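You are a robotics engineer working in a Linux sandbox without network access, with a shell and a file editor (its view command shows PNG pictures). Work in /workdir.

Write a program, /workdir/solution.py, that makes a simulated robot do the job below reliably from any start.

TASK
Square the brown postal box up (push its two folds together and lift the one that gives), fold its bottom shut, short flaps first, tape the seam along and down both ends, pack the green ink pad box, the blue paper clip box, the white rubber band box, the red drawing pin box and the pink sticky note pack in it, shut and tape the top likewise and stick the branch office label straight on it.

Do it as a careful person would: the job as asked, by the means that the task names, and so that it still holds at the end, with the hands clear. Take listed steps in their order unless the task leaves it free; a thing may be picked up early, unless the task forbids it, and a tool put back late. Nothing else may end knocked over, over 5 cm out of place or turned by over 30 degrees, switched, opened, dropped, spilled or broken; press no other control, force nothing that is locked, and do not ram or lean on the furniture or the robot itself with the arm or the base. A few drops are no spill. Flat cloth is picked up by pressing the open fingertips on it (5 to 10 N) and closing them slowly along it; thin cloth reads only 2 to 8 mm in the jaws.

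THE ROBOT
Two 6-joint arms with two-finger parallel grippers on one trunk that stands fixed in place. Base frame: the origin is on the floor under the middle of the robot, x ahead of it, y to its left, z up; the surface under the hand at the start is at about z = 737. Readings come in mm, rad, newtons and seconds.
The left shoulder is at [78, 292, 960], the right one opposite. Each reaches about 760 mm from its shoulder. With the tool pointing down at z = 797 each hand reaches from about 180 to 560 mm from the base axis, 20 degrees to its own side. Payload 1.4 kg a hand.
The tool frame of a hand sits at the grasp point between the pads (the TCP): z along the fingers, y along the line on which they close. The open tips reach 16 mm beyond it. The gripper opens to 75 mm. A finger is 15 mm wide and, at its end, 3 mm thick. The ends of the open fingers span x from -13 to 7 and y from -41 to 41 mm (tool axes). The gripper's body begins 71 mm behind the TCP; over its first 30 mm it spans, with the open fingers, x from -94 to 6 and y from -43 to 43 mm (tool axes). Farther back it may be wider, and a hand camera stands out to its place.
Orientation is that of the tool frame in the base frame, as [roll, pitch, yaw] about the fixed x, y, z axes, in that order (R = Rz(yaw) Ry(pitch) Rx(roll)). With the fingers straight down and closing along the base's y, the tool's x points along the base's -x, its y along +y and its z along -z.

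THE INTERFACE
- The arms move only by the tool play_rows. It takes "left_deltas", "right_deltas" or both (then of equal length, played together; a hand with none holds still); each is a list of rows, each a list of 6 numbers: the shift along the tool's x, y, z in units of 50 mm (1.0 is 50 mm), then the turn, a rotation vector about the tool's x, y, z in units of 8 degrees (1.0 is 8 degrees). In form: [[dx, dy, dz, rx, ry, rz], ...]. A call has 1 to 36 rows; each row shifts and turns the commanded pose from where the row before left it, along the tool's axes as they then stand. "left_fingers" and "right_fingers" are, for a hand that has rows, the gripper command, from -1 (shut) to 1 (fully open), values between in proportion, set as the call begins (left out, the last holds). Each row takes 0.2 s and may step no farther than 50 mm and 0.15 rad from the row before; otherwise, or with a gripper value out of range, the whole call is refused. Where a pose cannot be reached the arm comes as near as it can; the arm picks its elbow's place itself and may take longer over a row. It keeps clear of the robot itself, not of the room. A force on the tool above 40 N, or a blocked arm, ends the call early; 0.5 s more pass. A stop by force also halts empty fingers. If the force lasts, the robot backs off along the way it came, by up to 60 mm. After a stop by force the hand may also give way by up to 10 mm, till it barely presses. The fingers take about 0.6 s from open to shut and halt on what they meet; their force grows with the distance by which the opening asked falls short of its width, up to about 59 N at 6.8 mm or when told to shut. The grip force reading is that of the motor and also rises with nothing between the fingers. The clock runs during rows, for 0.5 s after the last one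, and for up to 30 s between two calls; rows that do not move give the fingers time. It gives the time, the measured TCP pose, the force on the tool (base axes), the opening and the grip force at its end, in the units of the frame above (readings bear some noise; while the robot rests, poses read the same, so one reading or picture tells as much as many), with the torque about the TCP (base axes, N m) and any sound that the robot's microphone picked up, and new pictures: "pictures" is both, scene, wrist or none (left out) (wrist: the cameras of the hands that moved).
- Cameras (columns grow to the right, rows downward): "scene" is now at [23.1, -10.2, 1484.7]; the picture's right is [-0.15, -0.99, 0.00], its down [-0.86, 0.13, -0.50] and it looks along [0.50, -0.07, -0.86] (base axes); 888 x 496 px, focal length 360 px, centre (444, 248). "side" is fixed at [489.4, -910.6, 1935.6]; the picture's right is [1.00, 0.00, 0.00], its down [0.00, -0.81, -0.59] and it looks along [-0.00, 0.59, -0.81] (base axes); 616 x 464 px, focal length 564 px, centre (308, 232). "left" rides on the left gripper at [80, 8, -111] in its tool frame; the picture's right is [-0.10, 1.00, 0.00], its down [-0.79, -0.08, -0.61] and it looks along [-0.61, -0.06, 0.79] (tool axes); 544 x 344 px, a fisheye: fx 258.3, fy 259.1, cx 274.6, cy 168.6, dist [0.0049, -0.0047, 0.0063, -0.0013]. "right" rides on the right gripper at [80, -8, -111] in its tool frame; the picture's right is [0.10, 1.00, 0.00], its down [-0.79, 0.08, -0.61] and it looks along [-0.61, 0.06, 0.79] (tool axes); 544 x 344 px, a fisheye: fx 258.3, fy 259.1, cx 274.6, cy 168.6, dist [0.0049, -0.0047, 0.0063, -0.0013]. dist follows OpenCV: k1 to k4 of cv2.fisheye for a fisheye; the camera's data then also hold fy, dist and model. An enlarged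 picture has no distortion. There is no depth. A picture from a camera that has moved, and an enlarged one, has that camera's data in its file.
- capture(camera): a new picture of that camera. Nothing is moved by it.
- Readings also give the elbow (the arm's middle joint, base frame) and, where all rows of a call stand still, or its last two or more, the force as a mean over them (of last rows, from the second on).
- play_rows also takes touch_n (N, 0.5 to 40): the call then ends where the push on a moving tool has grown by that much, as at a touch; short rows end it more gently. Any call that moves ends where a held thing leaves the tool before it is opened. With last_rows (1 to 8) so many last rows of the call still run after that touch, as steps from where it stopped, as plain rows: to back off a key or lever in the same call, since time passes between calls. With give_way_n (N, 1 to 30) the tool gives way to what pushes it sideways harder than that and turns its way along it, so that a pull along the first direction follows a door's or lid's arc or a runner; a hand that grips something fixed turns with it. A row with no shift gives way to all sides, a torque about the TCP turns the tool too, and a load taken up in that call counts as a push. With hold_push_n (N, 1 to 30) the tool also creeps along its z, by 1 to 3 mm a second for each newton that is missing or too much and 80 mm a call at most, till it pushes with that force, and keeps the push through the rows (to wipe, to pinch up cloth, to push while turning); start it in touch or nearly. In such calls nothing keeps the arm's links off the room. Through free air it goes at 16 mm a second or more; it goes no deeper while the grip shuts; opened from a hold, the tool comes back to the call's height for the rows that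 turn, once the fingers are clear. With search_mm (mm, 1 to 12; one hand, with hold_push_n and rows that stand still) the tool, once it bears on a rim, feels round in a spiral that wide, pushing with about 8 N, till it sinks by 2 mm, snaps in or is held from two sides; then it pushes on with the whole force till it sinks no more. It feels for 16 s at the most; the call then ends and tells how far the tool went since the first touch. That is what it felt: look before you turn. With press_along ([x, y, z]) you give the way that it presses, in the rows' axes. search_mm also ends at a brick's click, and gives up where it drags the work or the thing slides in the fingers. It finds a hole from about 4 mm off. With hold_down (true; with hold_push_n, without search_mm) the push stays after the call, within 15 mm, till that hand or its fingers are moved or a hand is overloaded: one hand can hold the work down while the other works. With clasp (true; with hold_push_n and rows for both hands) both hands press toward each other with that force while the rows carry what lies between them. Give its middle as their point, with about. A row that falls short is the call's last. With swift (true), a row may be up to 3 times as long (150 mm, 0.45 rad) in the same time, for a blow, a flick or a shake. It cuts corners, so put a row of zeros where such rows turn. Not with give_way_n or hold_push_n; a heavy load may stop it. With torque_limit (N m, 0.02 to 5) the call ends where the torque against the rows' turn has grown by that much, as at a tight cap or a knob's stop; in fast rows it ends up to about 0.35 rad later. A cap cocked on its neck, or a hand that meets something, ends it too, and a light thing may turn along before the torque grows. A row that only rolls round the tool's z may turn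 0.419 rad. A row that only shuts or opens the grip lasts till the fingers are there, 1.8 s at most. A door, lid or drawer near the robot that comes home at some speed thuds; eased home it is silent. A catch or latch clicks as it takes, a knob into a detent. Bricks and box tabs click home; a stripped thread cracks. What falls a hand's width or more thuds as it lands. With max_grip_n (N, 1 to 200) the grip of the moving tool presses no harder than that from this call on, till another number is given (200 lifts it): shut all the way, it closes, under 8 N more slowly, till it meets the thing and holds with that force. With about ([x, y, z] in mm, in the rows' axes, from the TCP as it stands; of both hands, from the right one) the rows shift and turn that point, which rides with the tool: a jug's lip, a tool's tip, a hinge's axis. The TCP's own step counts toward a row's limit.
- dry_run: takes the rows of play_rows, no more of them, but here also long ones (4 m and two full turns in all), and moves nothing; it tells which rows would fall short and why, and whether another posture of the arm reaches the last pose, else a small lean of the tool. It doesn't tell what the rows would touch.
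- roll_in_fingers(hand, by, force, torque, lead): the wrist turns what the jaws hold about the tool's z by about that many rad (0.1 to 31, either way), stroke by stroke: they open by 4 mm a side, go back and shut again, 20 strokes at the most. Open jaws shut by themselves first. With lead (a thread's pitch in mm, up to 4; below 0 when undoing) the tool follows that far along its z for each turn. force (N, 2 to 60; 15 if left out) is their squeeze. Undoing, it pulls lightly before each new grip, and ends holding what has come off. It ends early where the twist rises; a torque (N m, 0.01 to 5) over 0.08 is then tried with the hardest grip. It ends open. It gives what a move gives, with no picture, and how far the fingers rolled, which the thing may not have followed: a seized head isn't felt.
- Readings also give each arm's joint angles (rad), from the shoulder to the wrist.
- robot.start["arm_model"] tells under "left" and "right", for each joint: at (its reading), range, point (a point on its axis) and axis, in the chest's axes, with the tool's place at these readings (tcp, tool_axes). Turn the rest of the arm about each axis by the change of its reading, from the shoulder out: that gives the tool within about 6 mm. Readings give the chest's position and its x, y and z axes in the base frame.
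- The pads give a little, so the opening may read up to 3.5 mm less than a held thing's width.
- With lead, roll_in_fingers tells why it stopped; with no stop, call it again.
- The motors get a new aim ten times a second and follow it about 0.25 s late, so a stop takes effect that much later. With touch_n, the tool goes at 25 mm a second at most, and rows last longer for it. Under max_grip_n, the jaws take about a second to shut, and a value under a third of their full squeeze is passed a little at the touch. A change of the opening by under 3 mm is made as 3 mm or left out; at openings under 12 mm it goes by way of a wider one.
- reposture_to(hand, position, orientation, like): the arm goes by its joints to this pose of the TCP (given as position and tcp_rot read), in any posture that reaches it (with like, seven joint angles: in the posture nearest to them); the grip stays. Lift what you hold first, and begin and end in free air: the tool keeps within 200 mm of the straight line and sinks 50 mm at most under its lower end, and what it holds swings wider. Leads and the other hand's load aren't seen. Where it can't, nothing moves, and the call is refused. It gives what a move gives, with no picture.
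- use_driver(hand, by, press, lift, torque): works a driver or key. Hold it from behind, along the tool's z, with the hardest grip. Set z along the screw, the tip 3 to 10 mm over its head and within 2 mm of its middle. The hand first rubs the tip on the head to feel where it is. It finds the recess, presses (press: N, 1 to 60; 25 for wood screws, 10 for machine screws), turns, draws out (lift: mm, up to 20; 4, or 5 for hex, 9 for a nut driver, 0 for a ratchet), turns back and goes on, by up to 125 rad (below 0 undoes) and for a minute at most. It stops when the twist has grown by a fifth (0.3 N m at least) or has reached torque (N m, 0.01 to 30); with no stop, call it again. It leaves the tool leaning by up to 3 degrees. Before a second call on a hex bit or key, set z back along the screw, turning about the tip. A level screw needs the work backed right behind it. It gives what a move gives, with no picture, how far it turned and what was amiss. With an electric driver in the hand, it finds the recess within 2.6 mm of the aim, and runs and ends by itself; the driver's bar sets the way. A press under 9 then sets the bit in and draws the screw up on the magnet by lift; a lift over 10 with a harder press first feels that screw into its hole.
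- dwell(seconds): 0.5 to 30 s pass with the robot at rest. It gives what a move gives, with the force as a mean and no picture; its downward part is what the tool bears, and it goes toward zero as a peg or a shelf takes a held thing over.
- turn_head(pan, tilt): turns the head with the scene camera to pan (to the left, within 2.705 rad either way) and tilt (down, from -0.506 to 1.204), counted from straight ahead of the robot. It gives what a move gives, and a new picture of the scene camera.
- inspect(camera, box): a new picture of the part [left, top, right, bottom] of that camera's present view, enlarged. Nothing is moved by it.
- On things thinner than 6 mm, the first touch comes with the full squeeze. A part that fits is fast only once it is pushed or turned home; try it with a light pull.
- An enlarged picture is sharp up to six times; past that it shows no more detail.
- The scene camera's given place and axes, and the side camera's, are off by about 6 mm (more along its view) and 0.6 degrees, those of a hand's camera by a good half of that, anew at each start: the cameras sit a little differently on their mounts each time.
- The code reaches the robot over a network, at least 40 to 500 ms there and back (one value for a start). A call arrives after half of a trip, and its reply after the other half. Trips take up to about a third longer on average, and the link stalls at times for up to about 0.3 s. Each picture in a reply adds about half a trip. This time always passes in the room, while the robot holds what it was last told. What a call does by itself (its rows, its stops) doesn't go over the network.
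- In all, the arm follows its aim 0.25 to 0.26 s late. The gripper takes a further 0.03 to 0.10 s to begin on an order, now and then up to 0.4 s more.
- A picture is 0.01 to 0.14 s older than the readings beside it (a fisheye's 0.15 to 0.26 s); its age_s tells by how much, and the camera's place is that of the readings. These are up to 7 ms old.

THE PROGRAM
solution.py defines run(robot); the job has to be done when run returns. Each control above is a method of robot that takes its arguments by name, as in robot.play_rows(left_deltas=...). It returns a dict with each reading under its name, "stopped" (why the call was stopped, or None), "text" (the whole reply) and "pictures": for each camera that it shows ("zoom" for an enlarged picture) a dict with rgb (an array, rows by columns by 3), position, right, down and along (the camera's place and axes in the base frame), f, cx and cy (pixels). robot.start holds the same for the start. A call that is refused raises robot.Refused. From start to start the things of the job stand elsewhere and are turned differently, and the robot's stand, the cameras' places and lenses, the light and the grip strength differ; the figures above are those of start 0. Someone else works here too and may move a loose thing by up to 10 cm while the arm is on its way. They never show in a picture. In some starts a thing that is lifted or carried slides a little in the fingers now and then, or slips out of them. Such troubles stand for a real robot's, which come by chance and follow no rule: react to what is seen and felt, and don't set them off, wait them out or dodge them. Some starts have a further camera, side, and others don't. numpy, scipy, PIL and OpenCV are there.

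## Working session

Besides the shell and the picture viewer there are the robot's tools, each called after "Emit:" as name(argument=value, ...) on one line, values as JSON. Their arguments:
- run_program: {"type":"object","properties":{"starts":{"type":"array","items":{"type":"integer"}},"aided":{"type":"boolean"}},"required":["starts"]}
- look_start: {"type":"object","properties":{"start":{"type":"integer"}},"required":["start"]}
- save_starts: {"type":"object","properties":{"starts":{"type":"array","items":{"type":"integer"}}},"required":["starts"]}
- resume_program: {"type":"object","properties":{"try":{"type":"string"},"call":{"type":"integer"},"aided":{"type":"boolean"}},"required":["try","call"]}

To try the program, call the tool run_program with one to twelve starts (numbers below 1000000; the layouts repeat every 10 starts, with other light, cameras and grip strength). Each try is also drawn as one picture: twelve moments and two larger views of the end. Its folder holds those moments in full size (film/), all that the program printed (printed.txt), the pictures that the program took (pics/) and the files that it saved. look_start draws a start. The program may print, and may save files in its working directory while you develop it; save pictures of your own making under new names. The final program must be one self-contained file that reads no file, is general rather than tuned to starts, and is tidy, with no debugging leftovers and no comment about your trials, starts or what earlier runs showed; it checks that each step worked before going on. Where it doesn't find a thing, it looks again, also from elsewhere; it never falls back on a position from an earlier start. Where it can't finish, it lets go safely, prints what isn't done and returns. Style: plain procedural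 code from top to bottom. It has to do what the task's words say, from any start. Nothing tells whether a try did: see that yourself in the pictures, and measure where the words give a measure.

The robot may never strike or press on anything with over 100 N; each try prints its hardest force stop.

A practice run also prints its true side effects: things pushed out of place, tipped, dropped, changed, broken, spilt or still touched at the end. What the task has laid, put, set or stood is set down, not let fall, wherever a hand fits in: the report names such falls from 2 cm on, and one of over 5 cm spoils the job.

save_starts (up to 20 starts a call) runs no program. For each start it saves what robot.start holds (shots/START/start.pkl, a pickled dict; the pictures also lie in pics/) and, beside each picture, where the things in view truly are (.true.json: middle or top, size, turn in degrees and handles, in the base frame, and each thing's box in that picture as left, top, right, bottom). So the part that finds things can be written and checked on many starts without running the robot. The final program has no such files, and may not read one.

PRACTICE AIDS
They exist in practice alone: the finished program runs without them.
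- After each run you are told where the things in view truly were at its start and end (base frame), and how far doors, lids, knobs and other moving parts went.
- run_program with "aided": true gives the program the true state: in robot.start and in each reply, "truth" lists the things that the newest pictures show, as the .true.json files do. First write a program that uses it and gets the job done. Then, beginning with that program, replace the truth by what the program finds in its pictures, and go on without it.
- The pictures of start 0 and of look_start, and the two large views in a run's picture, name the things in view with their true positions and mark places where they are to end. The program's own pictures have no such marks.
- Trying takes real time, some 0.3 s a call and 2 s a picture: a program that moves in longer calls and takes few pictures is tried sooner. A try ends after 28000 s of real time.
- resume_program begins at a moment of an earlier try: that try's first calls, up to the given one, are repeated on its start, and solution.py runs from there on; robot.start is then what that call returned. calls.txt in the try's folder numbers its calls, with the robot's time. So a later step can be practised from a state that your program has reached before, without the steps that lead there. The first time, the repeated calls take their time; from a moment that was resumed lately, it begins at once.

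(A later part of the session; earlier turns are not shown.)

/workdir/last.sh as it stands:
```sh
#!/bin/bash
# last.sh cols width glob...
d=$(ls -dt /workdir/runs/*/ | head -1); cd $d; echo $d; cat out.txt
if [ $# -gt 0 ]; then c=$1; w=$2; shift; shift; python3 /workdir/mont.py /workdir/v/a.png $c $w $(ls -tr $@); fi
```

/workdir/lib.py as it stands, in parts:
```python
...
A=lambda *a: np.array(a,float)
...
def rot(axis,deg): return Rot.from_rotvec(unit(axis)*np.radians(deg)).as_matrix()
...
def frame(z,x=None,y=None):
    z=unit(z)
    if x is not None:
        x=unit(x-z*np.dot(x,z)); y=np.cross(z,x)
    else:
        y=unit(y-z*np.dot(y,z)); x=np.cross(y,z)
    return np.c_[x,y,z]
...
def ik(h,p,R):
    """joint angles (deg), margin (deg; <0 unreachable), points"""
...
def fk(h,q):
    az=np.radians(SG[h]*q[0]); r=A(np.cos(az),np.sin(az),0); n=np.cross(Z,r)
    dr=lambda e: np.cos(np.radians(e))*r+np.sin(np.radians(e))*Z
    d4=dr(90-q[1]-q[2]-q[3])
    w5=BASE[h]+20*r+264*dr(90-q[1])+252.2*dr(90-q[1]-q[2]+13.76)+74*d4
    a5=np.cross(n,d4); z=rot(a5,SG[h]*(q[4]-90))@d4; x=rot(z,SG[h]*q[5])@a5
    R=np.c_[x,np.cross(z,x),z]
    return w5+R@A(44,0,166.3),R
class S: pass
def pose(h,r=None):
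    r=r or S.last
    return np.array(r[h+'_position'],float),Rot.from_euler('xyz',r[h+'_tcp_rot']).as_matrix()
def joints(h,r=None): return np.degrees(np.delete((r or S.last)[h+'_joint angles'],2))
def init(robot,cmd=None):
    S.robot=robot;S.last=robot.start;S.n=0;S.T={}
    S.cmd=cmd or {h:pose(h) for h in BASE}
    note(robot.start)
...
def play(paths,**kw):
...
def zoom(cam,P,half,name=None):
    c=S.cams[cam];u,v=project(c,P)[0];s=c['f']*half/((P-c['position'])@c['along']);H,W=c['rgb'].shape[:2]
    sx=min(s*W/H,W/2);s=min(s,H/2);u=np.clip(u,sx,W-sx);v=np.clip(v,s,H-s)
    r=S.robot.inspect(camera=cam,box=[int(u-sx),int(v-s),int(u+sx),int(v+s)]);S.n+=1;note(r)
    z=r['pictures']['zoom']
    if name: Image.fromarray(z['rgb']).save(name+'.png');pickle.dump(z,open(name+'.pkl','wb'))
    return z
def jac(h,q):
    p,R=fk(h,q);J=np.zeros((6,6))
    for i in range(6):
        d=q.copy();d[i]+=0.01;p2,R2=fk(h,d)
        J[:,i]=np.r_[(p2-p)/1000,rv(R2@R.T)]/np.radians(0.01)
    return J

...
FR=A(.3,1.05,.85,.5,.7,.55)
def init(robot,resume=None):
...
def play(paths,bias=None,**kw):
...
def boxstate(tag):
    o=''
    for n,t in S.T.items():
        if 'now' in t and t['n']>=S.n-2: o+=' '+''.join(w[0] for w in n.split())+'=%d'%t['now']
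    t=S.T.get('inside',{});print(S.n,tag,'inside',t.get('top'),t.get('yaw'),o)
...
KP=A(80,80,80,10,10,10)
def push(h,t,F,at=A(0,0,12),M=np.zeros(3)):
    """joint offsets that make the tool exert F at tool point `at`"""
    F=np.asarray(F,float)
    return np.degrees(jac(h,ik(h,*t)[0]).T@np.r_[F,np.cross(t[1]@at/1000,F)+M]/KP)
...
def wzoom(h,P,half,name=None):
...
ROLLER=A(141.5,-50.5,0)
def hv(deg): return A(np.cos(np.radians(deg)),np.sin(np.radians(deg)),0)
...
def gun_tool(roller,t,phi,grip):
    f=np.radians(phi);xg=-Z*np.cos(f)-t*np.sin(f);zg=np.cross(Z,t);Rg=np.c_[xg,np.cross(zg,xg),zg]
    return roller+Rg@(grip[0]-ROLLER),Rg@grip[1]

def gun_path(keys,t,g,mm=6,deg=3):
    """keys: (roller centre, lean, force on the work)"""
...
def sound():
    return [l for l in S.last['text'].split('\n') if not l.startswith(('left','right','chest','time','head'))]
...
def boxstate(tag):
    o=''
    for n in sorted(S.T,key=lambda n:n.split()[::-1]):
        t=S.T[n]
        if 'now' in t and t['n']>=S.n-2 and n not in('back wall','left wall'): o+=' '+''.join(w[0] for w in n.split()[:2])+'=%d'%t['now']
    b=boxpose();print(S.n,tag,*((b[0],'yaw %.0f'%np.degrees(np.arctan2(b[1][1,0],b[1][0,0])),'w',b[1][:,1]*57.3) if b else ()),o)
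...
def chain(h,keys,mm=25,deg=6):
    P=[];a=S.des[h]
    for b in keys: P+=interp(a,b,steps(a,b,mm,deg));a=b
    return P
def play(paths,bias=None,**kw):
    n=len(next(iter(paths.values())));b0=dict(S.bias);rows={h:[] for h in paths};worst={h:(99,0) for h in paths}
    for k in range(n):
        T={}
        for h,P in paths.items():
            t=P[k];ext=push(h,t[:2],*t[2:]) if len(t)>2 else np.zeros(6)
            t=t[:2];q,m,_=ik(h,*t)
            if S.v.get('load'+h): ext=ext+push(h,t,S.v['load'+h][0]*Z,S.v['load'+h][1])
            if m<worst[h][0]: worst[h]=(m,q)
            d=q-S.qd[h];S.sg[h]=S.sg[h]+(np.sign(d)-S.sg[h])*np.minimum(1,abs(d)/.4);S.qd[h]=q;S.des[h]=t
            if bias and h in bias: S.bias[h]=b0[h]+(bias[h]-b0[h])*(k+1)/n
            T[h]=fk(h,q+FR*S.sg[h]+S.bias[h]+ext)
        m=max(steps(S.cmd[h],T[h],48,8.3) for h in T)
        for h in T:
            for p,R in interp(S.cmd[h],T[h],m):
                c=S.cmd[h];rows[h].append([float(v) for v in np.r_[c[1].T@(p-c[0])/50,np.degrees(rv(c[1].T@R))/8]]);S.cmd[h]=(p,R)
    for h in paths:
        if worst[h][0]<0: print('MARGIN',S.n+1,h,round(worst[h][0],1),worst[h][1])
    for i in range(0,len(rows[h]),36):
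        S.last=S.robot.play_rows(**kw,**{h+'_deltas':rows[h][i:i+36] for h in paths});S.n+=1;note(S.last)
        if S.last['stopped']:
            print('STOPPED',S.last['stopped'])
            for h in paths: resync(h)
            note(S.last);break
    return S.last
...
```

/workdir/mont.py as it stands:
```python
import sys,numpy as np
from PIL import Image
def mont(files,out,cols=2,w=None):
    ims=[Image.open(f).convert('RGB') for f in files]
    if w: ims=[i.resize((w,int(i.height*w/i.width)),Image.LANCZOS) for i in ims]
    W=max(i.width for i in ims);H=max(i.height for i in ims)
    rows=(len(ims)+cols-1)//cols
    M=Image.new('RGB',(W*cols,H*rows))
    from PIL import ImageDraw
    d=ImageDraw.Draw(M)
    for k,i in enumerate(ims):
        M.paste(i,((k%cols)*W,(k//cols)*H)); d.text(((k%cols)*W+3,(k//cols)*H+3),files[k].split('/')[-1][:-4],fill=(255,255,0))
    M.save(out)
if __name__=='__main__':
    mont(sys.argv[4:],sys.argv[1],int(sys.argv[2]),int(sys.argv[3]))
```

View /workdir/v/a.png

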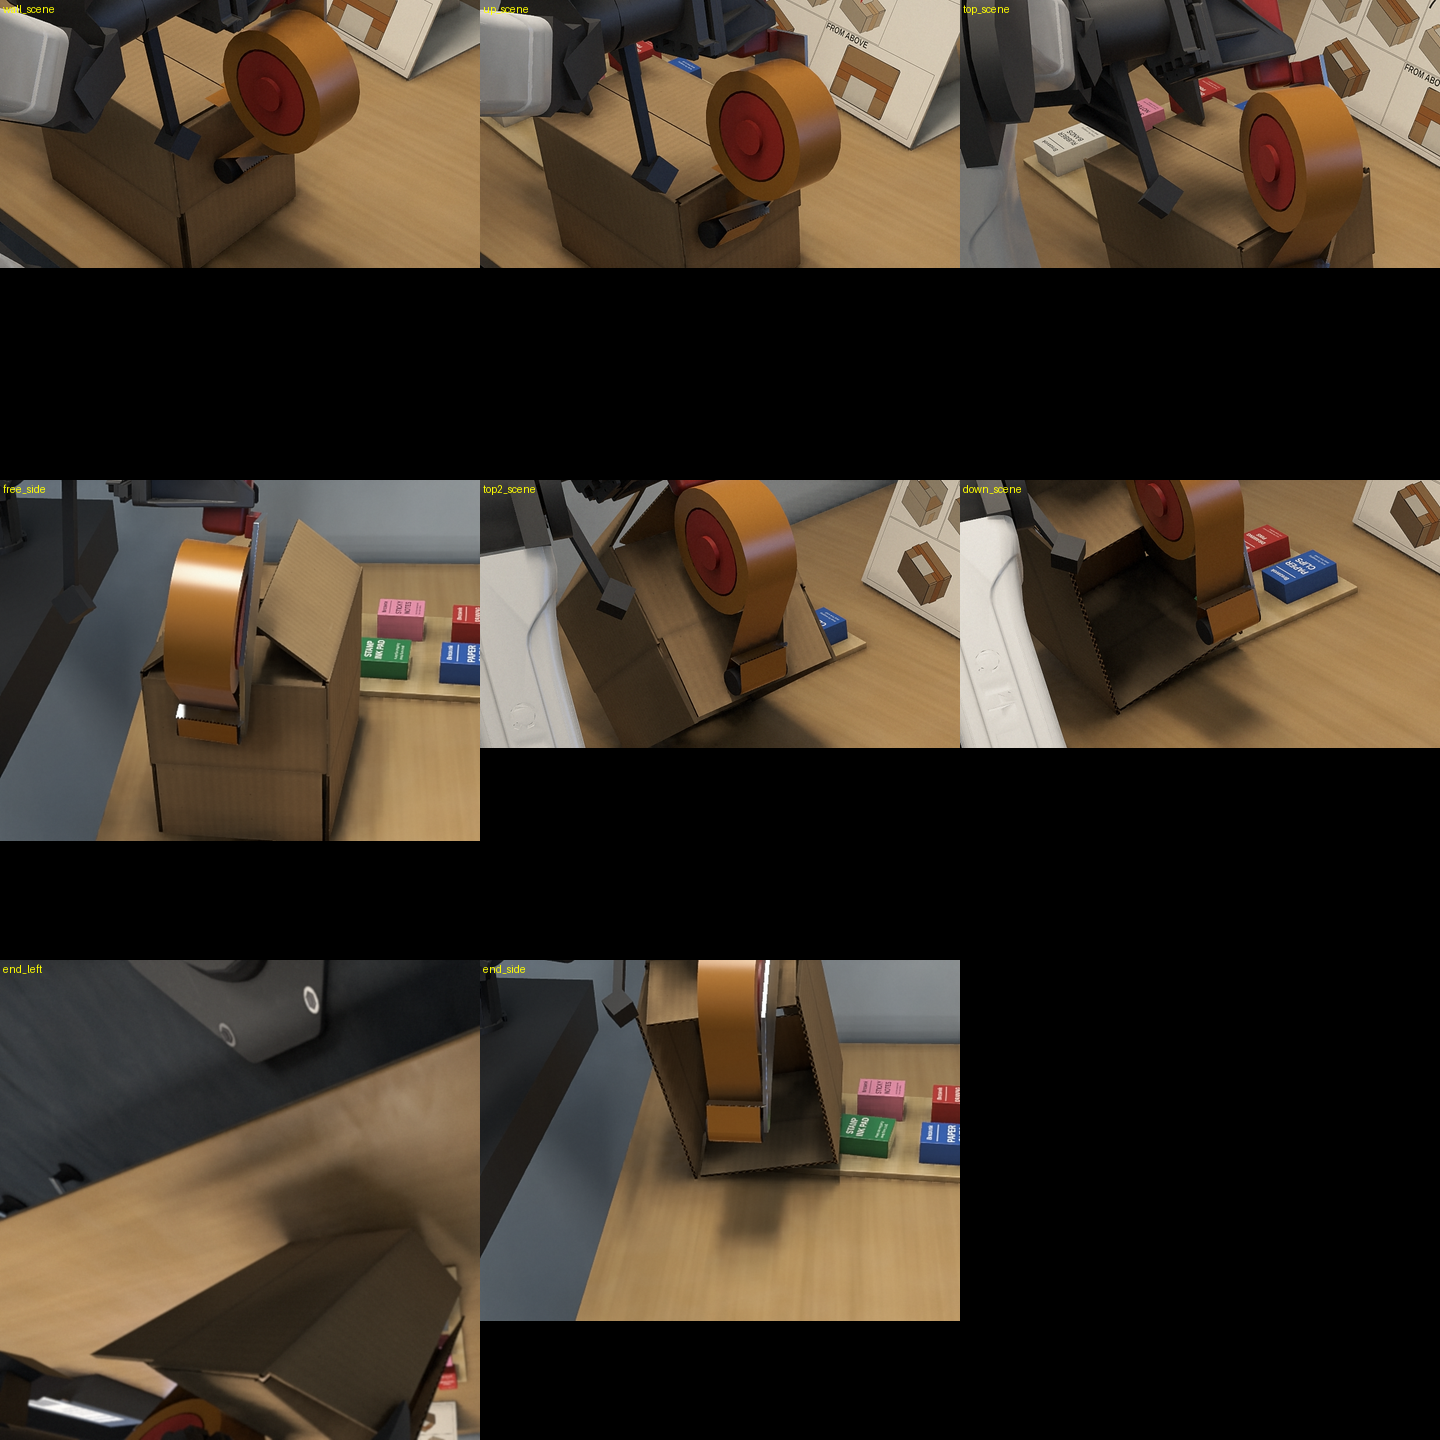

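```bash
cd /workdir
python3 - <<'E'
import pickle
st=pickle.load(open('runs/033_start6/state.pkl','rb'))
for n in range(117,146):
    h=[l for l in st[n][7]['text'].split('\n') if 'heard' in l]
    if h: print(n,h,[k for k in st[n][7]])
E
cat >> lib.py <<'E'
def wrist_force(h,at):
    """in-plane force on the work at tool point `at` from the lag of the joints, less the carried load"""
    p,R=pose(h);q=joints(h);J=jac(h,q);r=R@at/1000
    Jp=J[:3]+np.cross(J[3:].T,r).T;d=ik(h,*S.cmd[h])[0]-q-FR*S.sg[h]*.6
    if S.v.get('load'+h): d=d-push(h,(p,R),S.v['load'+h][0]*Z,S.v['load'+h][1])
    W=1/(KP*FR);return np.linalg.lstsq(np.r_[Jp.T*W[:,None],np.eye(3)/20],np.r_[KP*np.radians(d)*W,0,0,0],rcond=None)[0]
def gun_true(g):
    t=S.T['red tape gun'];R=pose('right')[1]@g[1].T
    Rg=Rot.align_vectors([A(*t['handles'][0])-t['centre'],R[:,1]*10],[A(-93.5,-17.7,0),Y*10])[0].as_matrix()
    return t['centre']+Rg@ROLLER
def roller(g):
    p,R=pose('right');return p+R@g[1].T@(ROLLER-g[0])
E
cat > exp.py <<'E'
from lib import *
def run(robot):
    init(robot,('032_start6',128))
    g=S.v['g'];C=A(380,-45,911);t=hv(91);O=0*Z;L=S.des['left'];p,R=S.des['right'];at=g[1].T@(ROLLER-g[0])
    S.v['loadright']=(4.3,g[1].T@(A(8,-5,0)-g[0]))
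    T=gun_tool(C-170*t-50*Z,t,0,g)
    play({'right':chain('right',[(p+120*Z,R),(A(415,-380,1000),rot(Z,-15)@R),(T[0]-110*Y,T[1]),T],25,5)+[T]})
    K=lambda u,z,phi,F=O:(C+u*t+z*Z,phi,F)
    k0=K(-170,-50,0)
    for i,k in enumerate([K(-140,-55,0),K(-130,-55,0),K(-124,-55,0),K(-124,-55,0,3*t)]+[K(-124,z,0,3*t) for z in(-45,-35,-25,-15,-5,5,15,25,35)]):
        P=gun_path([k0,k],t,g);P+=P[-1:];k0=k;play({'right':P});s=sound()
        zoom('scene',C-112*t-20*Z,70,f's{i}' if i in(3,6,8,10,11,12) else None)
        print(S.n,'des',k[0]-C,'fk',roller(g)-C,'true',gun_true(g)-C,'F',wrist_force('right',at),s)
    boxstate('')
E
python3 mock.py
```

```text
129 ['heard: rip, snap'] ['stopped', 'text', 'time_s', 'left_position', 'left_tcp_rot', 'left_force', 'left_moment', 'left_finger_gap', 'left_grip_force', 'left_joint angles', 'left_elbow', 'right_position', 'right_tcp_rot', 'right_force', 'right_moment', 'right_finger_gap', 'right_grip_force', 'right_joint angles', 'right_elbow', "right joints allow a turn about the tool's z of", 'chest position', 'chest axes', 'heard', 'truth']
135 ['heard: rip, snap'] ['stopped', 'text', 'time_s', 'left_position', 'left_tcp_rot', 'left_force', 'left_moment', 'left_finger_gap', 'left_grip_force', 'left_joint angles', 'left_elbow', 'right_position', 'right_tcp_rot', 'right_force', 'right_moment', 'right_finger_gap', 'right_grip_force', 'right_joint angles', 'right_elbow', "left joints allow a turn about the tool's z of", "right joints allow a turn about the tool's z of", 'chest position', 'chest axes', 'heard', 'truth']
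136 ['heard: rip, snap'] ['stopped', 'text', 'time_s', 'left_position', 'left_tcp_rot', 'left_force', 'left_moment', 'left_finger_gap', 'left_grip_force', 'left_joint angles', 'left_elbow', 'right_position', 'right_tcp_rot', 'right_force', 'right_moment', 'right_finger_gap', 'right_grip_force', 'right_joint angles', 'right_elbow', "left joints allow a turn about the tool's z of", "right joints allow a turn about the tool's z of", 'chest position', 'chest axes', 'heard', 'truth']
139 ['heard: rip'] ['stopped', 'text', 'time_s', 'left_position', 'left_tcp_rot', 'left_force', 'left_moment', 'left_finger_gap', 'left_grip_force', 'left_joint angles', 'left_elbow', 'right_position', 'right_tcp_rot', 'right_force', 'right_moment', 'right_finger_gap', 'right_grip_force', 'right_joint angles', 'right_elbow', "left joints allow a turn about the tool's z of", 'chest position', 'chest axes', 'heard', 'truth']
140 ['heard: rip'] ['stopped', 'text', 'time_s', 'left_position', 'left_tcp_rot', 'left_force', 'left_moment', 'left_finger_gap', 'left_grip_force', 'left_joint angles', 'left_elbow', 'right_position', 'right_tcp_rot', 'right_force', 'right_moment', 'right_finger_gap', 'right_grip_force', 'right_joint angles', 'right_elbow', "left joints allow a turn about the tool's z of", 'chest position', 'chest axes', 'heard', 'truth']
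MARGIN 129 right -1.4 [-16.7  18.   78.3  86.1  94.4 119.4]
mock calls 156
```

Emit:
resume_program(try="032_start6", call=128, aided=true)

```text
start 6: the program ran to its end; ended at 237 s after 28 calls; force stops 0; side effects: post carton back bottom is still touched; post carton front bottom is still touched; post gun is still touched; picture: runs/034_start6/film.png
truly, at the start (base frame, mm): brown postal box middle [453.0, 29.0, 744.0], turned -87.0 degrees; green ink pad box middle [482.0, 236.0, 761.0], turned 87.0 degrees; brown postal box inside top [413.0, 27.0, 820.0], turned -87.0 degrees; blue paper clip box middle [592.0, 231.0, 763.0], turned 87.0 degrees; white rubber band box middle [418.0, 329.0, 765.0], turned 87.0 degrees; red drawing pin box middle [600.0, 320.0, 764.0], turned 87.0 degrees; pink sticky note pack middle [512.0, 324.0, 766.0], turned 87.0 degrees; branch office label middle [492.0, -503.0, 817.0], turned -90.0 degrees; brown postal box back bottom flap middle [377.0, -125.0, 753.0], turned to 0.0 degrees (shut 90.0, open 0.0); brown postal box right bottom flap middle [383.0, -160.0, 746.0], turned to -0.0 degrees (shut 90.0, open 0.0); goods board middle [506.0, 280.0, 746.0], turned 87.0 degrees; brown postal box front bottom flap middle [369.0, 25.0, 744.0], turned to 0.0 degrees (shut 90.0, open 0.0); brown postal box left bottom flap middle [371.0, 60.0, 750.0], turned to 0.0 degrees (shut 90.0, open 0.0); brown postal box back wall middle [461.0, -120.0, 753.0], turned to 178.0 degrees (shut 90.0, open 0.0); brown postal box right wall middle [463.0, -156.0, 746.0], turned to 2.0 degrees (shut 90.0, open 0.0); brown postal box left wall middle [451.0, 64.0, 750.0], turned to 2.0 degrees (shut 90.0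, open 0.0)
truly, at the end (base frame, mm): brown postal box middle [303.0, -49.0, 863.0], turned -89.0 degrees; green ink pad box middle [481.0, 243.0, 761.0], turned 87.0 degrees; brown postal box inside top [379.0, -48.0, 903.0], turned -89.0 degrees; blue paper clip box middle [592.0, 232.0, 763.0], turned 87.0 degrees; white rubber band box middle [418.0, 329.0, 765.0], turned 87.0 degrees; red drawing pin box middle [600.0, 320.0, 764.0], turned 87.0 degrees; pink sticky note pack middle [512.0, 324.0, 766.0], turned 87.0 degrees; branch office label middle [492.0, -503.0, 817.0], turned -90.0 degrees; brown postal box left bottom flap middle [380.0, 29.0, 905.0], turned to 90.0 degrees (shut 90.0, open 0.0); brown postal box left wall middle [378.0, 67.0, 863.0], turned to 92.4 degrees (shut 90.0, open 0.0); red tape gun middle [496.0, -493.0, 1015.0], turned 53.0 degrees; brown postal box back bottom flap middle [418.0, -41.0, 909.0], turned to 90.3 degrees (shut 90.0, open 0.0); brown postal box front bottom flap middle [341.0, -48.0, 909.0], turned to 90.3 degrees (shut 90.0, open 0.0); brown postal box back wall middle [456.0, -41.0, 863.0], turned to 87.6 degrees (shut 90.0, open 0.0); brown postal box left top flap middle [378.0, 66.0, 783.0], turned to 1.3 degrees (shut 90.0, open 0.0); brown postal box right bottom flap middle [379.0, -118.0, 905.0], turned to 90.0 degrees (shut 90.0, open 0.0)
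truly, parts that move: brown postal box back bottom flap turns from 90 (shut) to 0 (open) degrees: 0 at the start, 0 to 90.3 on the way, 90.3 at the end; brown postal box right bottom flap turns from 90 (shut) to 0 (open) degrees: -0 at the start, -0 to 90 on the way, 90 at the end; brown postal box front bottom flap turns from 90 (shut) to 0 (open) degrees: 0 at the start, 0 to 90.3 on the way, 90.3 at the end; brown postal box left bottom flap turns from 90 (shut) to 0 (open) degrees: 0 at the start, 0 to 90 on the way, 90 at the end; brown postal box back wall turns from 90 (shut) to 0 (open) degrees: 178 at the start, 87.6 to 178 on the way, 87.6 at the end; brown postal box right wall turns from 90 (shut) to 0 (open) degrees: 2 at the start, 2 to 92.4 on the way, 92.4 at the end; brown postal box left wall turns from 90 (shut) to 0 (open) degrees: 2 at the start, 2 to 92.4 on the way, 92.4 at the end; brown postal box left top flap turns from 90 (shut) to 0 (open) degrees: 1.3 at the start, 1.3 to 1.3 on the way, 1.3 at the end
```

```bash
cd /workdir; ./last.sh 3 400 's*.png'
```

```text
/workdir/runs/034_start6/
MARGIN 129 right -1.4 [-16.7  18.   78.3  86.1  94.4 119.4]
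132 des [   2.4 -140.   -55. ] fk [ 275.6 -252.2  117.7] true [ 270.4 -248.7  114.4] F [20.1 21.7 10.3] []
134 des [   2.3 -130.   -55. ] fk [ 279.9 -254.2  118.7] true [ 274.3 -250.5  115. ] F [20.5 22.3 10.1] []
136 des [   2.2 -124.   -55. ] fk [ 280.3 -256.6  119.3] true [ 274.6 -252.9  117.4] F [20.8 22.7  9.9] []
138 des [   2.2 -124.   -55. ] fk [ 304.9 -282.   133.8] true [ 298.5 -276.6  129.7] F [22.  24.9 13.1] []
140 des [   2.2 -124.   -45. ] fk [ 294.3 -301.8  108.4] true [ 287.7 -295.8  103.4] F [23.3 24.5 11.6] []
142 des [   2.2 -124.   -35. ] fk [ 284.5 -309.7  104.9] true [ 278.  -303.2  101. ] F [23.2 23.8 10.4] []
144 des [   2.2 -124.   -25. ] fk [ 278.3 -321.   104.6] true [ 273.2 -316.   101.7] F [23.  23.   9.3] []
146 des [   2.2 -124.   -15. ] fk [ 273.2 -328.8  103.1] true [ 268.3 -324.1   99.2] F [22.4 22.4  8.3] []
148 des [   2.2 -124.    -5. ] fk [ 267.3 -337.3  103.2] true [ 262.3 -332.1  100.2] F [21.9 21.9  7.3] []
150 des [   2.2 -124.     5. ] fk [ 262.6 -346.9  104.8] true [ 257.2 -341.1  101.3] F [21.6 21.3  6.4] []
152 des [   2.2 -124.    15. ] fk [ 257.9 -355.8  105. ] true [ 251.5 -348.9  102.5] F [21.2 20.7  5.5] []
154 des [   2.2 -124.    25. ] fk [ 251.5 -362.6  105.6] true [ 246.3 -357.   102.7] F [20.7 20.2  4.5] []
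156 des [   2.2 -124.    35. ] fk [ 246.4 -370.6  105.2] true [ 241.3 -365.1  102.3] F [20.5 19.7  3.6] []
156  [380.  -44.9 863.2] yaw -88 w [  0.2  -0.1 -57.3]  bb=90 fb=90 lb=90 rb=90 lt=1
calls 156
```

View /workdir/v/a.png

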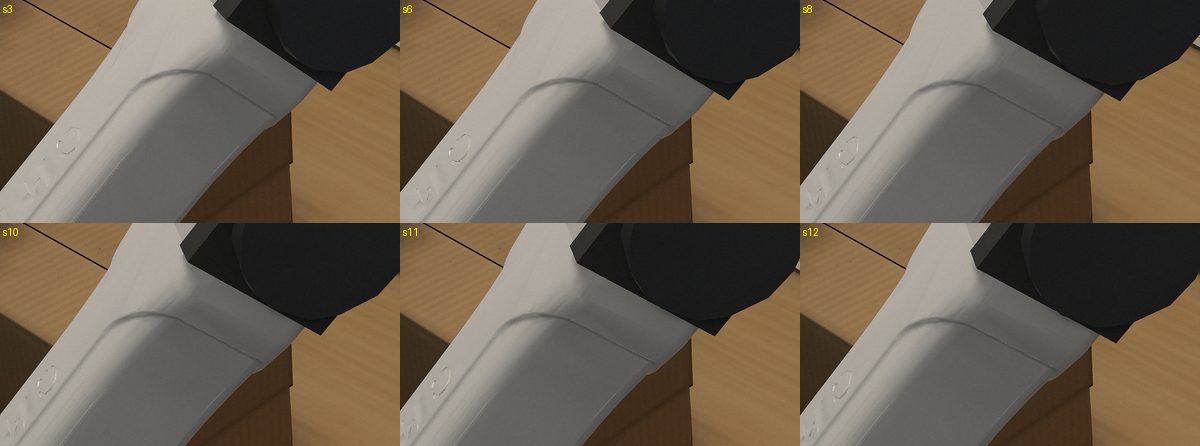

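```bash
cd /workdir; python3 - <<'E'
import pickle
st=pickle.load(open('runs/034_start6/state.pkl','rb'))
for n in (129,130):
    print(n,st[n][7]['stopped'],st[n][7]['text'][:900])
E
cat >> lib.py <<'E'
def jchain(h,keys,deg=5):
    P=[];a=S.qd[h]
    for k in keys:
        b=ik(h,*k)[0];n=int(np.ceil(np.max(abs(b-a)*A(1.2,1,1,.8,.8,.6))/deg))
        P+=[fk(h,a+(b-a)*i/n) for i in range(1,n+1)];a=b
    return P
E
sed -i "s/play({'right':chain('right',\[(p+120\*Z,R),(A(415.*/go(right=(p+110*Z,R),hold=0);P=jchain('right',[(A(415,-340,950),rot(Y,-25)@rot(Z,-15)@R),(T[0]-130*Y,T[1]),T]);print([(a+b@at).round().tolist() for a,b in P[::4]]);play({'right':P+[T]})/" exp.py; python3 mock.py v | head -3
```

```text
129 None time_s: 216.5
left_position: [367.4, 37.2, 915.8]
left_tcp_rot: [-3.08, 0.855, 1.961]
left_force: [1.0, -0.1, 21.4]
left_moment: [-0.23, 0.15, -0.02]
left_finger_gap: 75.0
left_grip_force: 0.0
left_joint angles: [0.546, 0.119, 0.0, 2.136, 0.169, 1.054, -0.464]
left_elbow: [104.2, 273.1, 1222.1]
right_position: [418.5, -382.3, 983.6]
right_tcp_rot: [3.129, 0.086, 0.812]
right_force: [-0.9, 0.2, -5.8]
right_moment: [-0.34, 0.12, 0.02]
right_finger_gap: 21.8
right_grip_force: 56.7
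right_joint angles: [-0.295, 0.316, 0.0, 1.431, 1.421, 1.653, 2.037]
right_elbow: [158.0, -330.1, 1211.1]
right hand out of reach, approached as far as the arm can: row 11 (row 11: joint 6 at its end (1 is at the shoulder); short by 5.0 mm and 0.035 rad)
right joints allow a turn about the tool's z of: [0.0, -1.222]
chest position: [-0.2, -0.0, 959.8]
chest axes: [[1.0, 0.0, 0.0002], [0.0, 1.0, 0.0001], [-0.0002, 
130 None time_s: 219.3
left_position: [367.4, 37.2, 915.7]
left_tcp_rot: [-3.08, 0.855, 1.961]
left_force: [-0.3, -0.1, 20.7]
left_moment: [-0.24, 0.08, -0.01]
left_finger_gap: 75.0
left_grip_force: 0.0
left_joint angles: [0.546, 0.119, 0.0, 2.136, 0.169, 1.054, -0.464]
left_elbow: [104.2, 273.1, 1222.1]
right_position: [508.2, -438.5, 1029.6]
right_tcp_rot: [2.862, 0.194, 0.995]
right_force: [-4.7, 1.2, -7.6]
right_moment: [-0.27, 0.04, -0.03]
right_finger_gap: 21.8
right_grip_force: 56.6
right_joint angles: [-0.298, 0.6, 0.0, 0.848, 1.47, 1.827, 1.792]
right_elbow: [221.9, -350.0, 1177.9]
right joints allow a turn about the tool's z of: [0.175, -0.175]
chest position: [-0.2, -0.0, 959.8]
chest axes: [[1.0, 0.0, 0.0002], [0.0, 1.0, 0.0001], [-0.0002, -0.0001, 1.0]]
[[551.0, -219.0, 903.0], [562.0, -227.0, 999.0], [498.0, -171.0, 1040.0], [407.0, -148.0, 991.0], [365.0, -209.0, 899.0], [383.0, -345.0, 861.0], [396.0, -297.0, 862.0], [394.0, -249.0, 862.0]]
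MARGIN 130 right -6.1 [-12.9  -4.6 122.1  40.9  88.7 124.1]
133 des [   2.4 -140.   -55. ] fk [   2.4 -140.   -55. ] true [  19.5 -118.1 -139.7] F [ 0.1 -0.1  0.1] []
```

```bash
cd /workdir
sed -i 's/T\[h\]=fk(h,q+FR\*S.sg\[h\]+S.bias\[h\]+ext)/T[h]=fk(h,np.clip(q+FR*S.sg[h]+S.bias[h]+ext,np.maximum(LO,A(-999,-999,20,-999,-999,-999)),HI))/; s/b=ik(h,\*k)\[0\];n=int/b=ik(h,*k)[0] if len(k)==2 else A(*k);n=int/' lib.py
sed -i "s/P=jchain('right',\[.*T\]);print/P=jchain('right',[(-18,-5,120,20,85,90),(-15,-15,130,-10,75,10),T]);print/" exp.py; python3 mock.py v | head -2
```

```text
[[549.0, -214.0, 908.0], [542.0, -199.0, 1013.0], [479.0, -167.0, 1028.0], [414.0, -188.0, 951.0], [405.0, -280.0, 896.0], [402.0, -244.0, 875.0], [383.0, -215.0, 861.0]]
132 des [   2.4 -140.   -55. ] fk [   2.4 -140.   -55. ] true [  19.5 -118.1 -139.7] F [ 0.1 -0.1  0.1] []
```

Emit:
resume_program(try="032_start6", call=128, aided=true)

```text
start 6: the program ran to its end; ended at 242 s after 28 calls; force stops 0; side effects: post carton back bottom is still touched; post carton front bottom is still touched; post gun is still touched; picture: runs/035_start6/film.png
truly, at the start (base frame, mm): brown postal box middle [453.0, 29.0, 744.0], turned -87.0 degrees; green ink pad box middle [482.0, 236.0, 761.0], turned 87.0 degrees; brown postal box inside top [413.0, 27.0, 820.0], turned -87.0 degrees; blue paper clip box middle [592.0, 231.0, 763.0], turned 87.0 degrees; white rubber band box middle [418.0, 329.0, 765.0], turned 87.0 degrees; red drawing pin box middle [600.0, 320.0, 764.0], turned 87.0 degrees; pink sticky note pack middle [512.0, 324.0, 766.0], turned 87.0 degrees; branch office label middle [492.0, -503.0, 817.0], turned -90.0 degrees; brown postal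 box back bottom flap middle [377.0, -125.0, 753.0], turned to 0.0 degrees (shut 90.0, open 0.0); brown postal box right bottom flap middle [383.0, -160.0, 746.0], turned to -0.0 degrees (shut 90.0, open 0.0); goods board middle [506.0, 280.0, 746.0], turned 87.0 degrees; brown postal box front bottom flap middle [369.0, 25.0, 744.0], turned to 0.0 degrees (shut 90.0, open 0.0); brown postal box left bottom flap middle [371.0, 60.0, 750.0], turned to 0.0 degrees (shut 90.0, open 0.0); brown postal box back wall middle [461.0, -120.0, 753.0], turned to 178.0 degrees (shut 90.0, open 0.0); brown postal box right wall middle [463.0, -156.0, 746.0], turned to 2.0 degrees (shut 90.0, open 0.0); brown postal box left wall middle [451.0, 64.0, 750.0], turned to 2.0 degrees (shut 90.0, open 0.0)
truly, at the end (base frame, mm): brown postal box middle [303.0, -49.0, 863.0], turned -89.0 degrees; green ink pad box middle [481.0, 243.0, 761.0], turned 87.0 degrees; brown postal box inside top [379.0, -48.0, 903.0], turned -89.0 degrees; blue paper clip box middle [592.0, 232.0, 763.0], turned 87.0 degrees; white rubber band box middle [418.0, 329.0, 765.0], turned 87.0 degrees; red drawing pin box middle [600.0, 320.0, 764.0], turned 87.0 degrees; pink sticky note pack middle [512.0, 324.0, 766.0], turned 87.0 degrees; branch office label middle [492.0, -503.0, 817.0], turned -90.0 degrees; brown postal box left bottom flap middle [380.0, 29.0, 905.0], turned to 90.0 degrees (shut 90.0, open 0.0); brown postal box left wall middle [378.0, 67.0, 863.0], turned to 92.4 degrees (shut 90.0, open 0.0); red tape gun middle [388.0, -208.0, 1087.0], turned 70.0 degrees; brown postal box back bottom flap middle [418.0, -41.0, 909.0], turned to 90.3 degrees (shut 90.0, open 0.0); brown postal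 box front bottom flap middle [341.0, -48.0, 909.0], turned to 90.3 degrees (shut 90.0, open 0.0); brown postal box back wall middle [456.0, -41.0, 863.0], turned to 87.6 degrees (shut 90.0, open 0.0); brown postal box left top flap middle [378.0, 66.0, 783.0], turned to 1.3 degrees (shut 90.0, open 0.0); brown postal box right bottom flap middle [379.0, -118.0, 905.0], turned to 90.0 degrees (shut 90.0, open 0.0)
truly, parts that move: brown postal box back bottom flap turns from 90 (shut) to 0 (open) degrees: 0 at the start, 0 to 90.3 on the way, 90.3 at the end; brown postal box right bottom flap turns from 90 (shut) to 0 (open) degrees: -0 at the start, -0 to 90 on the way, 90 at the end; brown postal box front bottom flap turns from 90 (shut) to 0 (open) degrees: 0 at the start, 0 to 90.3 on the way, 90.3 at the end; brown postal box left bottom flap turns from 90 (shut) to 0 (open) degrees: 0 at the start, 0 to 90 on the way, 90 at the end; brown postal box back wall turns from 90 (shut) to 0 (open) degrees: 178 at the start, 87.6 to 178 on the way, 87.6 at the end; brown postal box right wall turns from 90 (shut) to 0 (open) degrees: 2 at the start, 2 to 2 on the way, 2 at the end; brown postal box left wall turns from 90 (shut) to 0 (open) degrees: 2 at the start, 2 to 92.4 on the way, 92.4 at the end; brown postal box left top flap turns from 90 (shut) to 0 (open) degrees: 1.3 at the start, 1.3 to 1.3 on the way, 1.3 at the end
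```

```bash
cd /workdir; ./last.sh 3 400 's*.png'
```

```text
/workdir/runs/035_start6/
[[549.0, -214.0, 908.0], [542.0, -199.0, 1013.0], [479.0, -167.0, 1028.0], [414.0, -188.0, 951.0], [405.0, -280.0, 896.0], [402.0, -244.0, 875.0], [383.0, -215.0, 861.0]]
132 des [   2.4 -140.   -55. ] fk [  -2.  -140.2  -62.8] true [  -3.1 -148.2  -69.5] F [ 0.2 -0.1  0.2] []
134 des [   2.3 -130.   -55. ] fk [  -2.4 -131.2  -65.1] true [  -5.7 -139.2  -71.4] F [ 0.1 -0.1  0.2] []
136 des [   2.2 -124.   -55. ] fk [  -1.9 -126.3  -64.8] true [  -5.4 -133.2  -71.4] F [ 0.  -0.1  0.1] []
138 des [   2.2 -124.   -55. ] fk [   0.3 -114.6  -59.1] true [  -4.1 -123.5  -66.9] F [0.  0.8 0.3] []
140 des [   2.2 -124.   -45. ] fk [   5.1 -114.8  -38.4] true [   2.1 -123.1  -46.7] F [-0.3  0.9 -0.1] []
142 des [   2.2 -124.   -35. ] fk [   4.8 -114.4  -30.3] true [   3.1 -124.2  -39.1] F [-0.3  0.9 -0.1] []
144 des [   2.2 -124.   -25. ] fk [   4.8 -114.9  -20. ] true [   3.1 -124.5  -28.2] F [-0.3  0.9 -0. ] []
146 des [   2.2 -124.   -15. ] fk [   4.9 -114.7  -11.5] true [   1.6 -124.5  -20.1] F [-0.3  0.9 -0.1] []
148 des [   2.2 -124.    -5. ] fk [   5.1 -114.6   -1.4] true [   3.1 -124.2  -10.1] F [-0.4  0.9 -0.1] []
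150 des [   2.2 -124.     5. ] fk [   9.3 -102.3   20.1] true [   8.5 -111.5   11. ] F [-0.4  0.3 -0.4] ['heard: rip']
152 des [   2.2 -124.    15. ] fk [  8.7 -99.8  29. ] true [   5.6 -108.    19.6] F [-0.4  0.1 -0.4] []
154 des [   2.2 -124.    25. ] fk [  7.9 -99.2  38.1] true [   5.3 -109.5   28. ] F [-0.4  0.1 -0.4] []
156 des [   2.2 -124.    35. ] fk [  8.3 -99.2  47.4] true [   6.3 -107.1   36.6] F [-0.4  0.1 -0.4] []
156  [380.  -44.9 863.2] yaw -88 w [  0.2  -0.1 -57.3]  bb=90 fb=90 lb=90 rb=90 lt=1
calls 156
```

View /workdir/v/a.png

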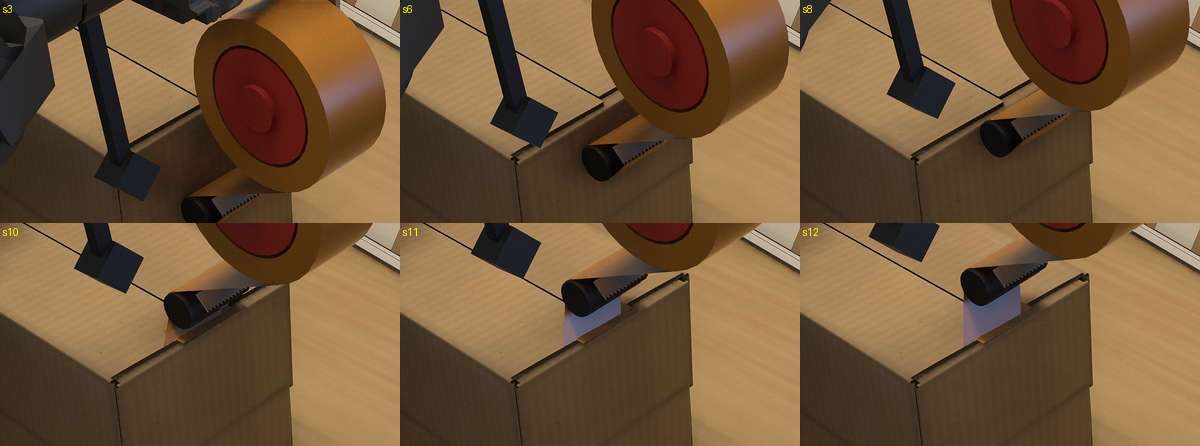

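```bash
cd /workdir; cat > exp.py <<'E'
from lib import *
def run(robot):
    init(robot,('035_start6',138))
    g=S.v['g'];C=A(380,-45,911);t=hv(91);O=0*Z;L=S.des['left'];at=g[1].T@(ROLLER-g[0]);off=A(0,9,4)
    K=lambda u,z,phi,F=O:(C+off+u*t+z*Z,phi,F)
    S.k=(C-124*t-55*Z,0,3*t)
    def mv(*ks,pic=None,cam='scene',half=70):
        P=gun_path([S.k,*ks],t,g);P+=P[-1:];S.k=k=ks[-1];play({'right':P});s=sound()
        zoom(cam,k[0]-(half-70)*t,half,pic)
        print(S.n,'des',k[0]-C-off,k[1],'true',gun_true(g)-C,'F',wrist_force('right',at),s);return s
    s=mv(K(-124,-60,0,5*t))+mv(K(-124,-42,0,5*t),pic='s0')
    if not s:
        mv(K(-124,-55,0,O),K(-124,-55,-35,O),K(-124,-55,-35,5*t));mv(K(-124,-35,-35,5*t),pic='s1')
    f=S.k[1]
    mv(K(-124,-12,f,3*t),K(-122,6,f/2,t),K(-112,13,f/3),K(-100,12,0),K(-80,12,0,-2*Z),pic='s2')
    mv(K(15,12,0,-2*Z),pic='s3',half=120)
    p,R=L;play({'left':chain('left',[(p+20*Z,R),(p+80*Z+100*Y,R),(A(330,380,1000),frame(-Z+.5*X,x=-X))],25,6)});zoom('side',C,150,'s4');boxstate('free')
    mv(K(95,12,20,-2*Z),K(112,13,25),K(150,10,35),pic='s5',cam='side',half=130);boxstate('')
    wzoom('left',C+112*t-10*Z,100,'s6')
E
python3 mock.py
```

```text
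mock calls 155
```

Emit:
resume_program(try="035_start6", call=138, aided=true)

```text
start 6: the program ran to its end; ended at 252 s after 13 calls; force stops 0; side effects: post gun is still touched; picture: runs/036_start6/film.png
truly, at the start (base frame, mm): brown postal box middle [453.0, 29.0, 744.0], turned -87.0 degrees; green ink pad box middle [482.0, 236.0, 761.0], turned 87.0 degrees; brown postal box inside top [413.0, 27.0, 820.0], turned -87.0 degrees; blue paper clip box middle [592.0, 231.0, 763.0], turned 87.0 degrees; white rubber band box middle [418.0, 329.0, 765.0], turned 87.0 degrees; red drawing pin box middle [600.0, 320.0, 764.0], turned 87.0 degrees; pink sticky note pack middle [512.0, 324.0, 766.0], turned 87.0 degrees; branch office label middle [492.0, -503.0, 817.0], turned -90.0 degrees; brown postal box back bottom flap middle [377.0, -125.0, 753.0], turned to 0.0 degrees (shut 90.0, open 0.0); brown postal box right bottom flap middle [383.0, -160.0, 746.0], turned to -0.0 degrees (shut 90.0, open 0.0); goods board middle [506.0, 280.0, 746.0], turned 87.0 degrees; brown postal box front bottom flap middle [369.0, 25.0, 744.0], turned to 0.0 degrees (shut 90.0, open 0.0); brown postal box left bottom flap middle [371.0, 60.0, 750.0], turned to 0.0 degrees (shut 90.0, open 0.0); brown postal box back wall middle [461.0, -120.0, 753.0], turned to 178.0 degrees (shut 90.0, open 0.0); brown postal box right wall middle [463.0, -156.0, 746.0], turned to 2.0 degrees (shut 90.0, open 0.0); brown postal box left wall middle [451.0, 64.0, 750.0], turned to 2.0 degrees (shut 90.0, open 0.0)
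truly, at the end (base frame, mm): brown postal box middle [303.0, -49.0, 863.0], turned -89.0 degrees; green ink pad box middle [481.0, 243.0, 761.0], turned 87.0 degrees; brown postal box inside top [380.0, -48.0, 903.0], turned -89.0 degrees; blue paper clip box middle [592.0, 232.0, 763.0], turned 87.0 degrees; white rubber band box middle [418.0, 329.0, 765.0], turned 87.0 degrees; red drawing pin box middle [600.0, 320.0, 764.0], turned 87.0 degrees; pink sticky note pack middle [512.0, 324.0, 766.0], turned 87.0 degrees; branch office label middle [492.0, -503.0, 817.0], turned -90.0 degrees; red tape gun middle [381.0, 153.0, 1065.0], turned -89.0 degrees; brown postal box left bottom flap middle [381.0, 29.0, 905.0], turned to 90.0 degrees (shut 90.0, open 0.0); brown postal box left wall middle [379.0, 67.0, 863.0], turned to 92.4 degrees (shut 90.0, open 0.0); brown postal box back bottom flap middle [419.0, -41.0, 909.0], turned to 90.3 degrees (shut 90.0, open 0.0); brown postal box front bottom flap middle [341.0, -48.0, 909.0], turned to 90.3 degrees (shut 90.0, open 0.0); goods board middle [506.0, 280.0, 746.0], turned 87.0 degrees; brown postal box left top flap middle [379.0, 66.0, 783.0], turned to 1.3 degrees (shut 90.0, open 0.0); brown postal box back wall middle [457.0, -41.0, 863.0], turned to 87.6 degrees (shut 90.0, open 0.0)
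truly, parts that move: brown postal box back bottom flap turns from 90 (shut) to 0 (open) degrees: 0 at the start, 0 to 90.3 on the way, 90.3 at the end; brown postal box right bottom flap turns from 90 (shut) to 0 (open) degrees: -0 at the start, -0 to 90 on the way, 90 at the end; brown postal box front bottom flap turns from 90 (shut) to 0 (open) degrees: 0 at the start, 0 to 90.3 on the way, 90.3 at the end; brown postal box left bottom flap turns from 90 (shut) to 0 (open) degrees: 0 at the start, 0 to 90 on the way, 90 at the end; brown postal box back wall turns from 90 (shut) to 0 (open) degrees: 178 at the start, 87.6 to 178 on the way, 87.6 at the end; brown postal box right wall turns from 90 (shut) to 0 (open) degrees: 2 at the start, 2 to 92.4 on the way, 92.4 at the end; brown postal box left wall turns from 90 (shut) to 0 (open) degrees: 2 at the start, 2 to 92.4 on the way, 92.4 at the end; brown postal box left top flap turns from 90 (shut) to 0 (open) degrees: 1.3 at the start, 1.3 to 1.3 on the way, 1.3 at the end
```

```bash
cd /workdir; ./last.sh 4 360 's*.png'
```

```text
/workdir/runs/036_start6/
140 des [   2.2 -124.   -60. ] 0 true [  -4.2 -125.2  -69.4] F [0.1 2.2 0.8] []
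142 des [   2.2 -124.   -42. ] 0 true [   2.2 -125.2  -46.7] F [-0.4  2.2  0.1] ['heard: rip']
144 des [  1.4 -80.   12. ] 0 true [  4.2 -78.9  11.4] F [-0.8 -0.4 -1. ] ['heard: rip']
146 des [-0.3 15.  12. ] 0 true [ 4.3 12.7 11. ] F [-0.6 -0.5 -0.8] ['heard: snap, rip, rip, rip']
148 free [380.2 -44.9 863.2] yaw -89 w [  0.1  -0.  -57.3]  bb=90 fb=90 lb=90 rb=90 lt=1 rw=92
150 des [ -2.6 150.   10. ] 35 true [  1.2 152.6  10.8] F [-0.1 -0.5  0.2] ['heard: snap']
150  [380.3 -44.8 863.3] yaw -89 w [  0.2   0.  -57.3]  bb=90 fb=90 lb=90 rb=90 lt=1 rw=92
calls 151
```

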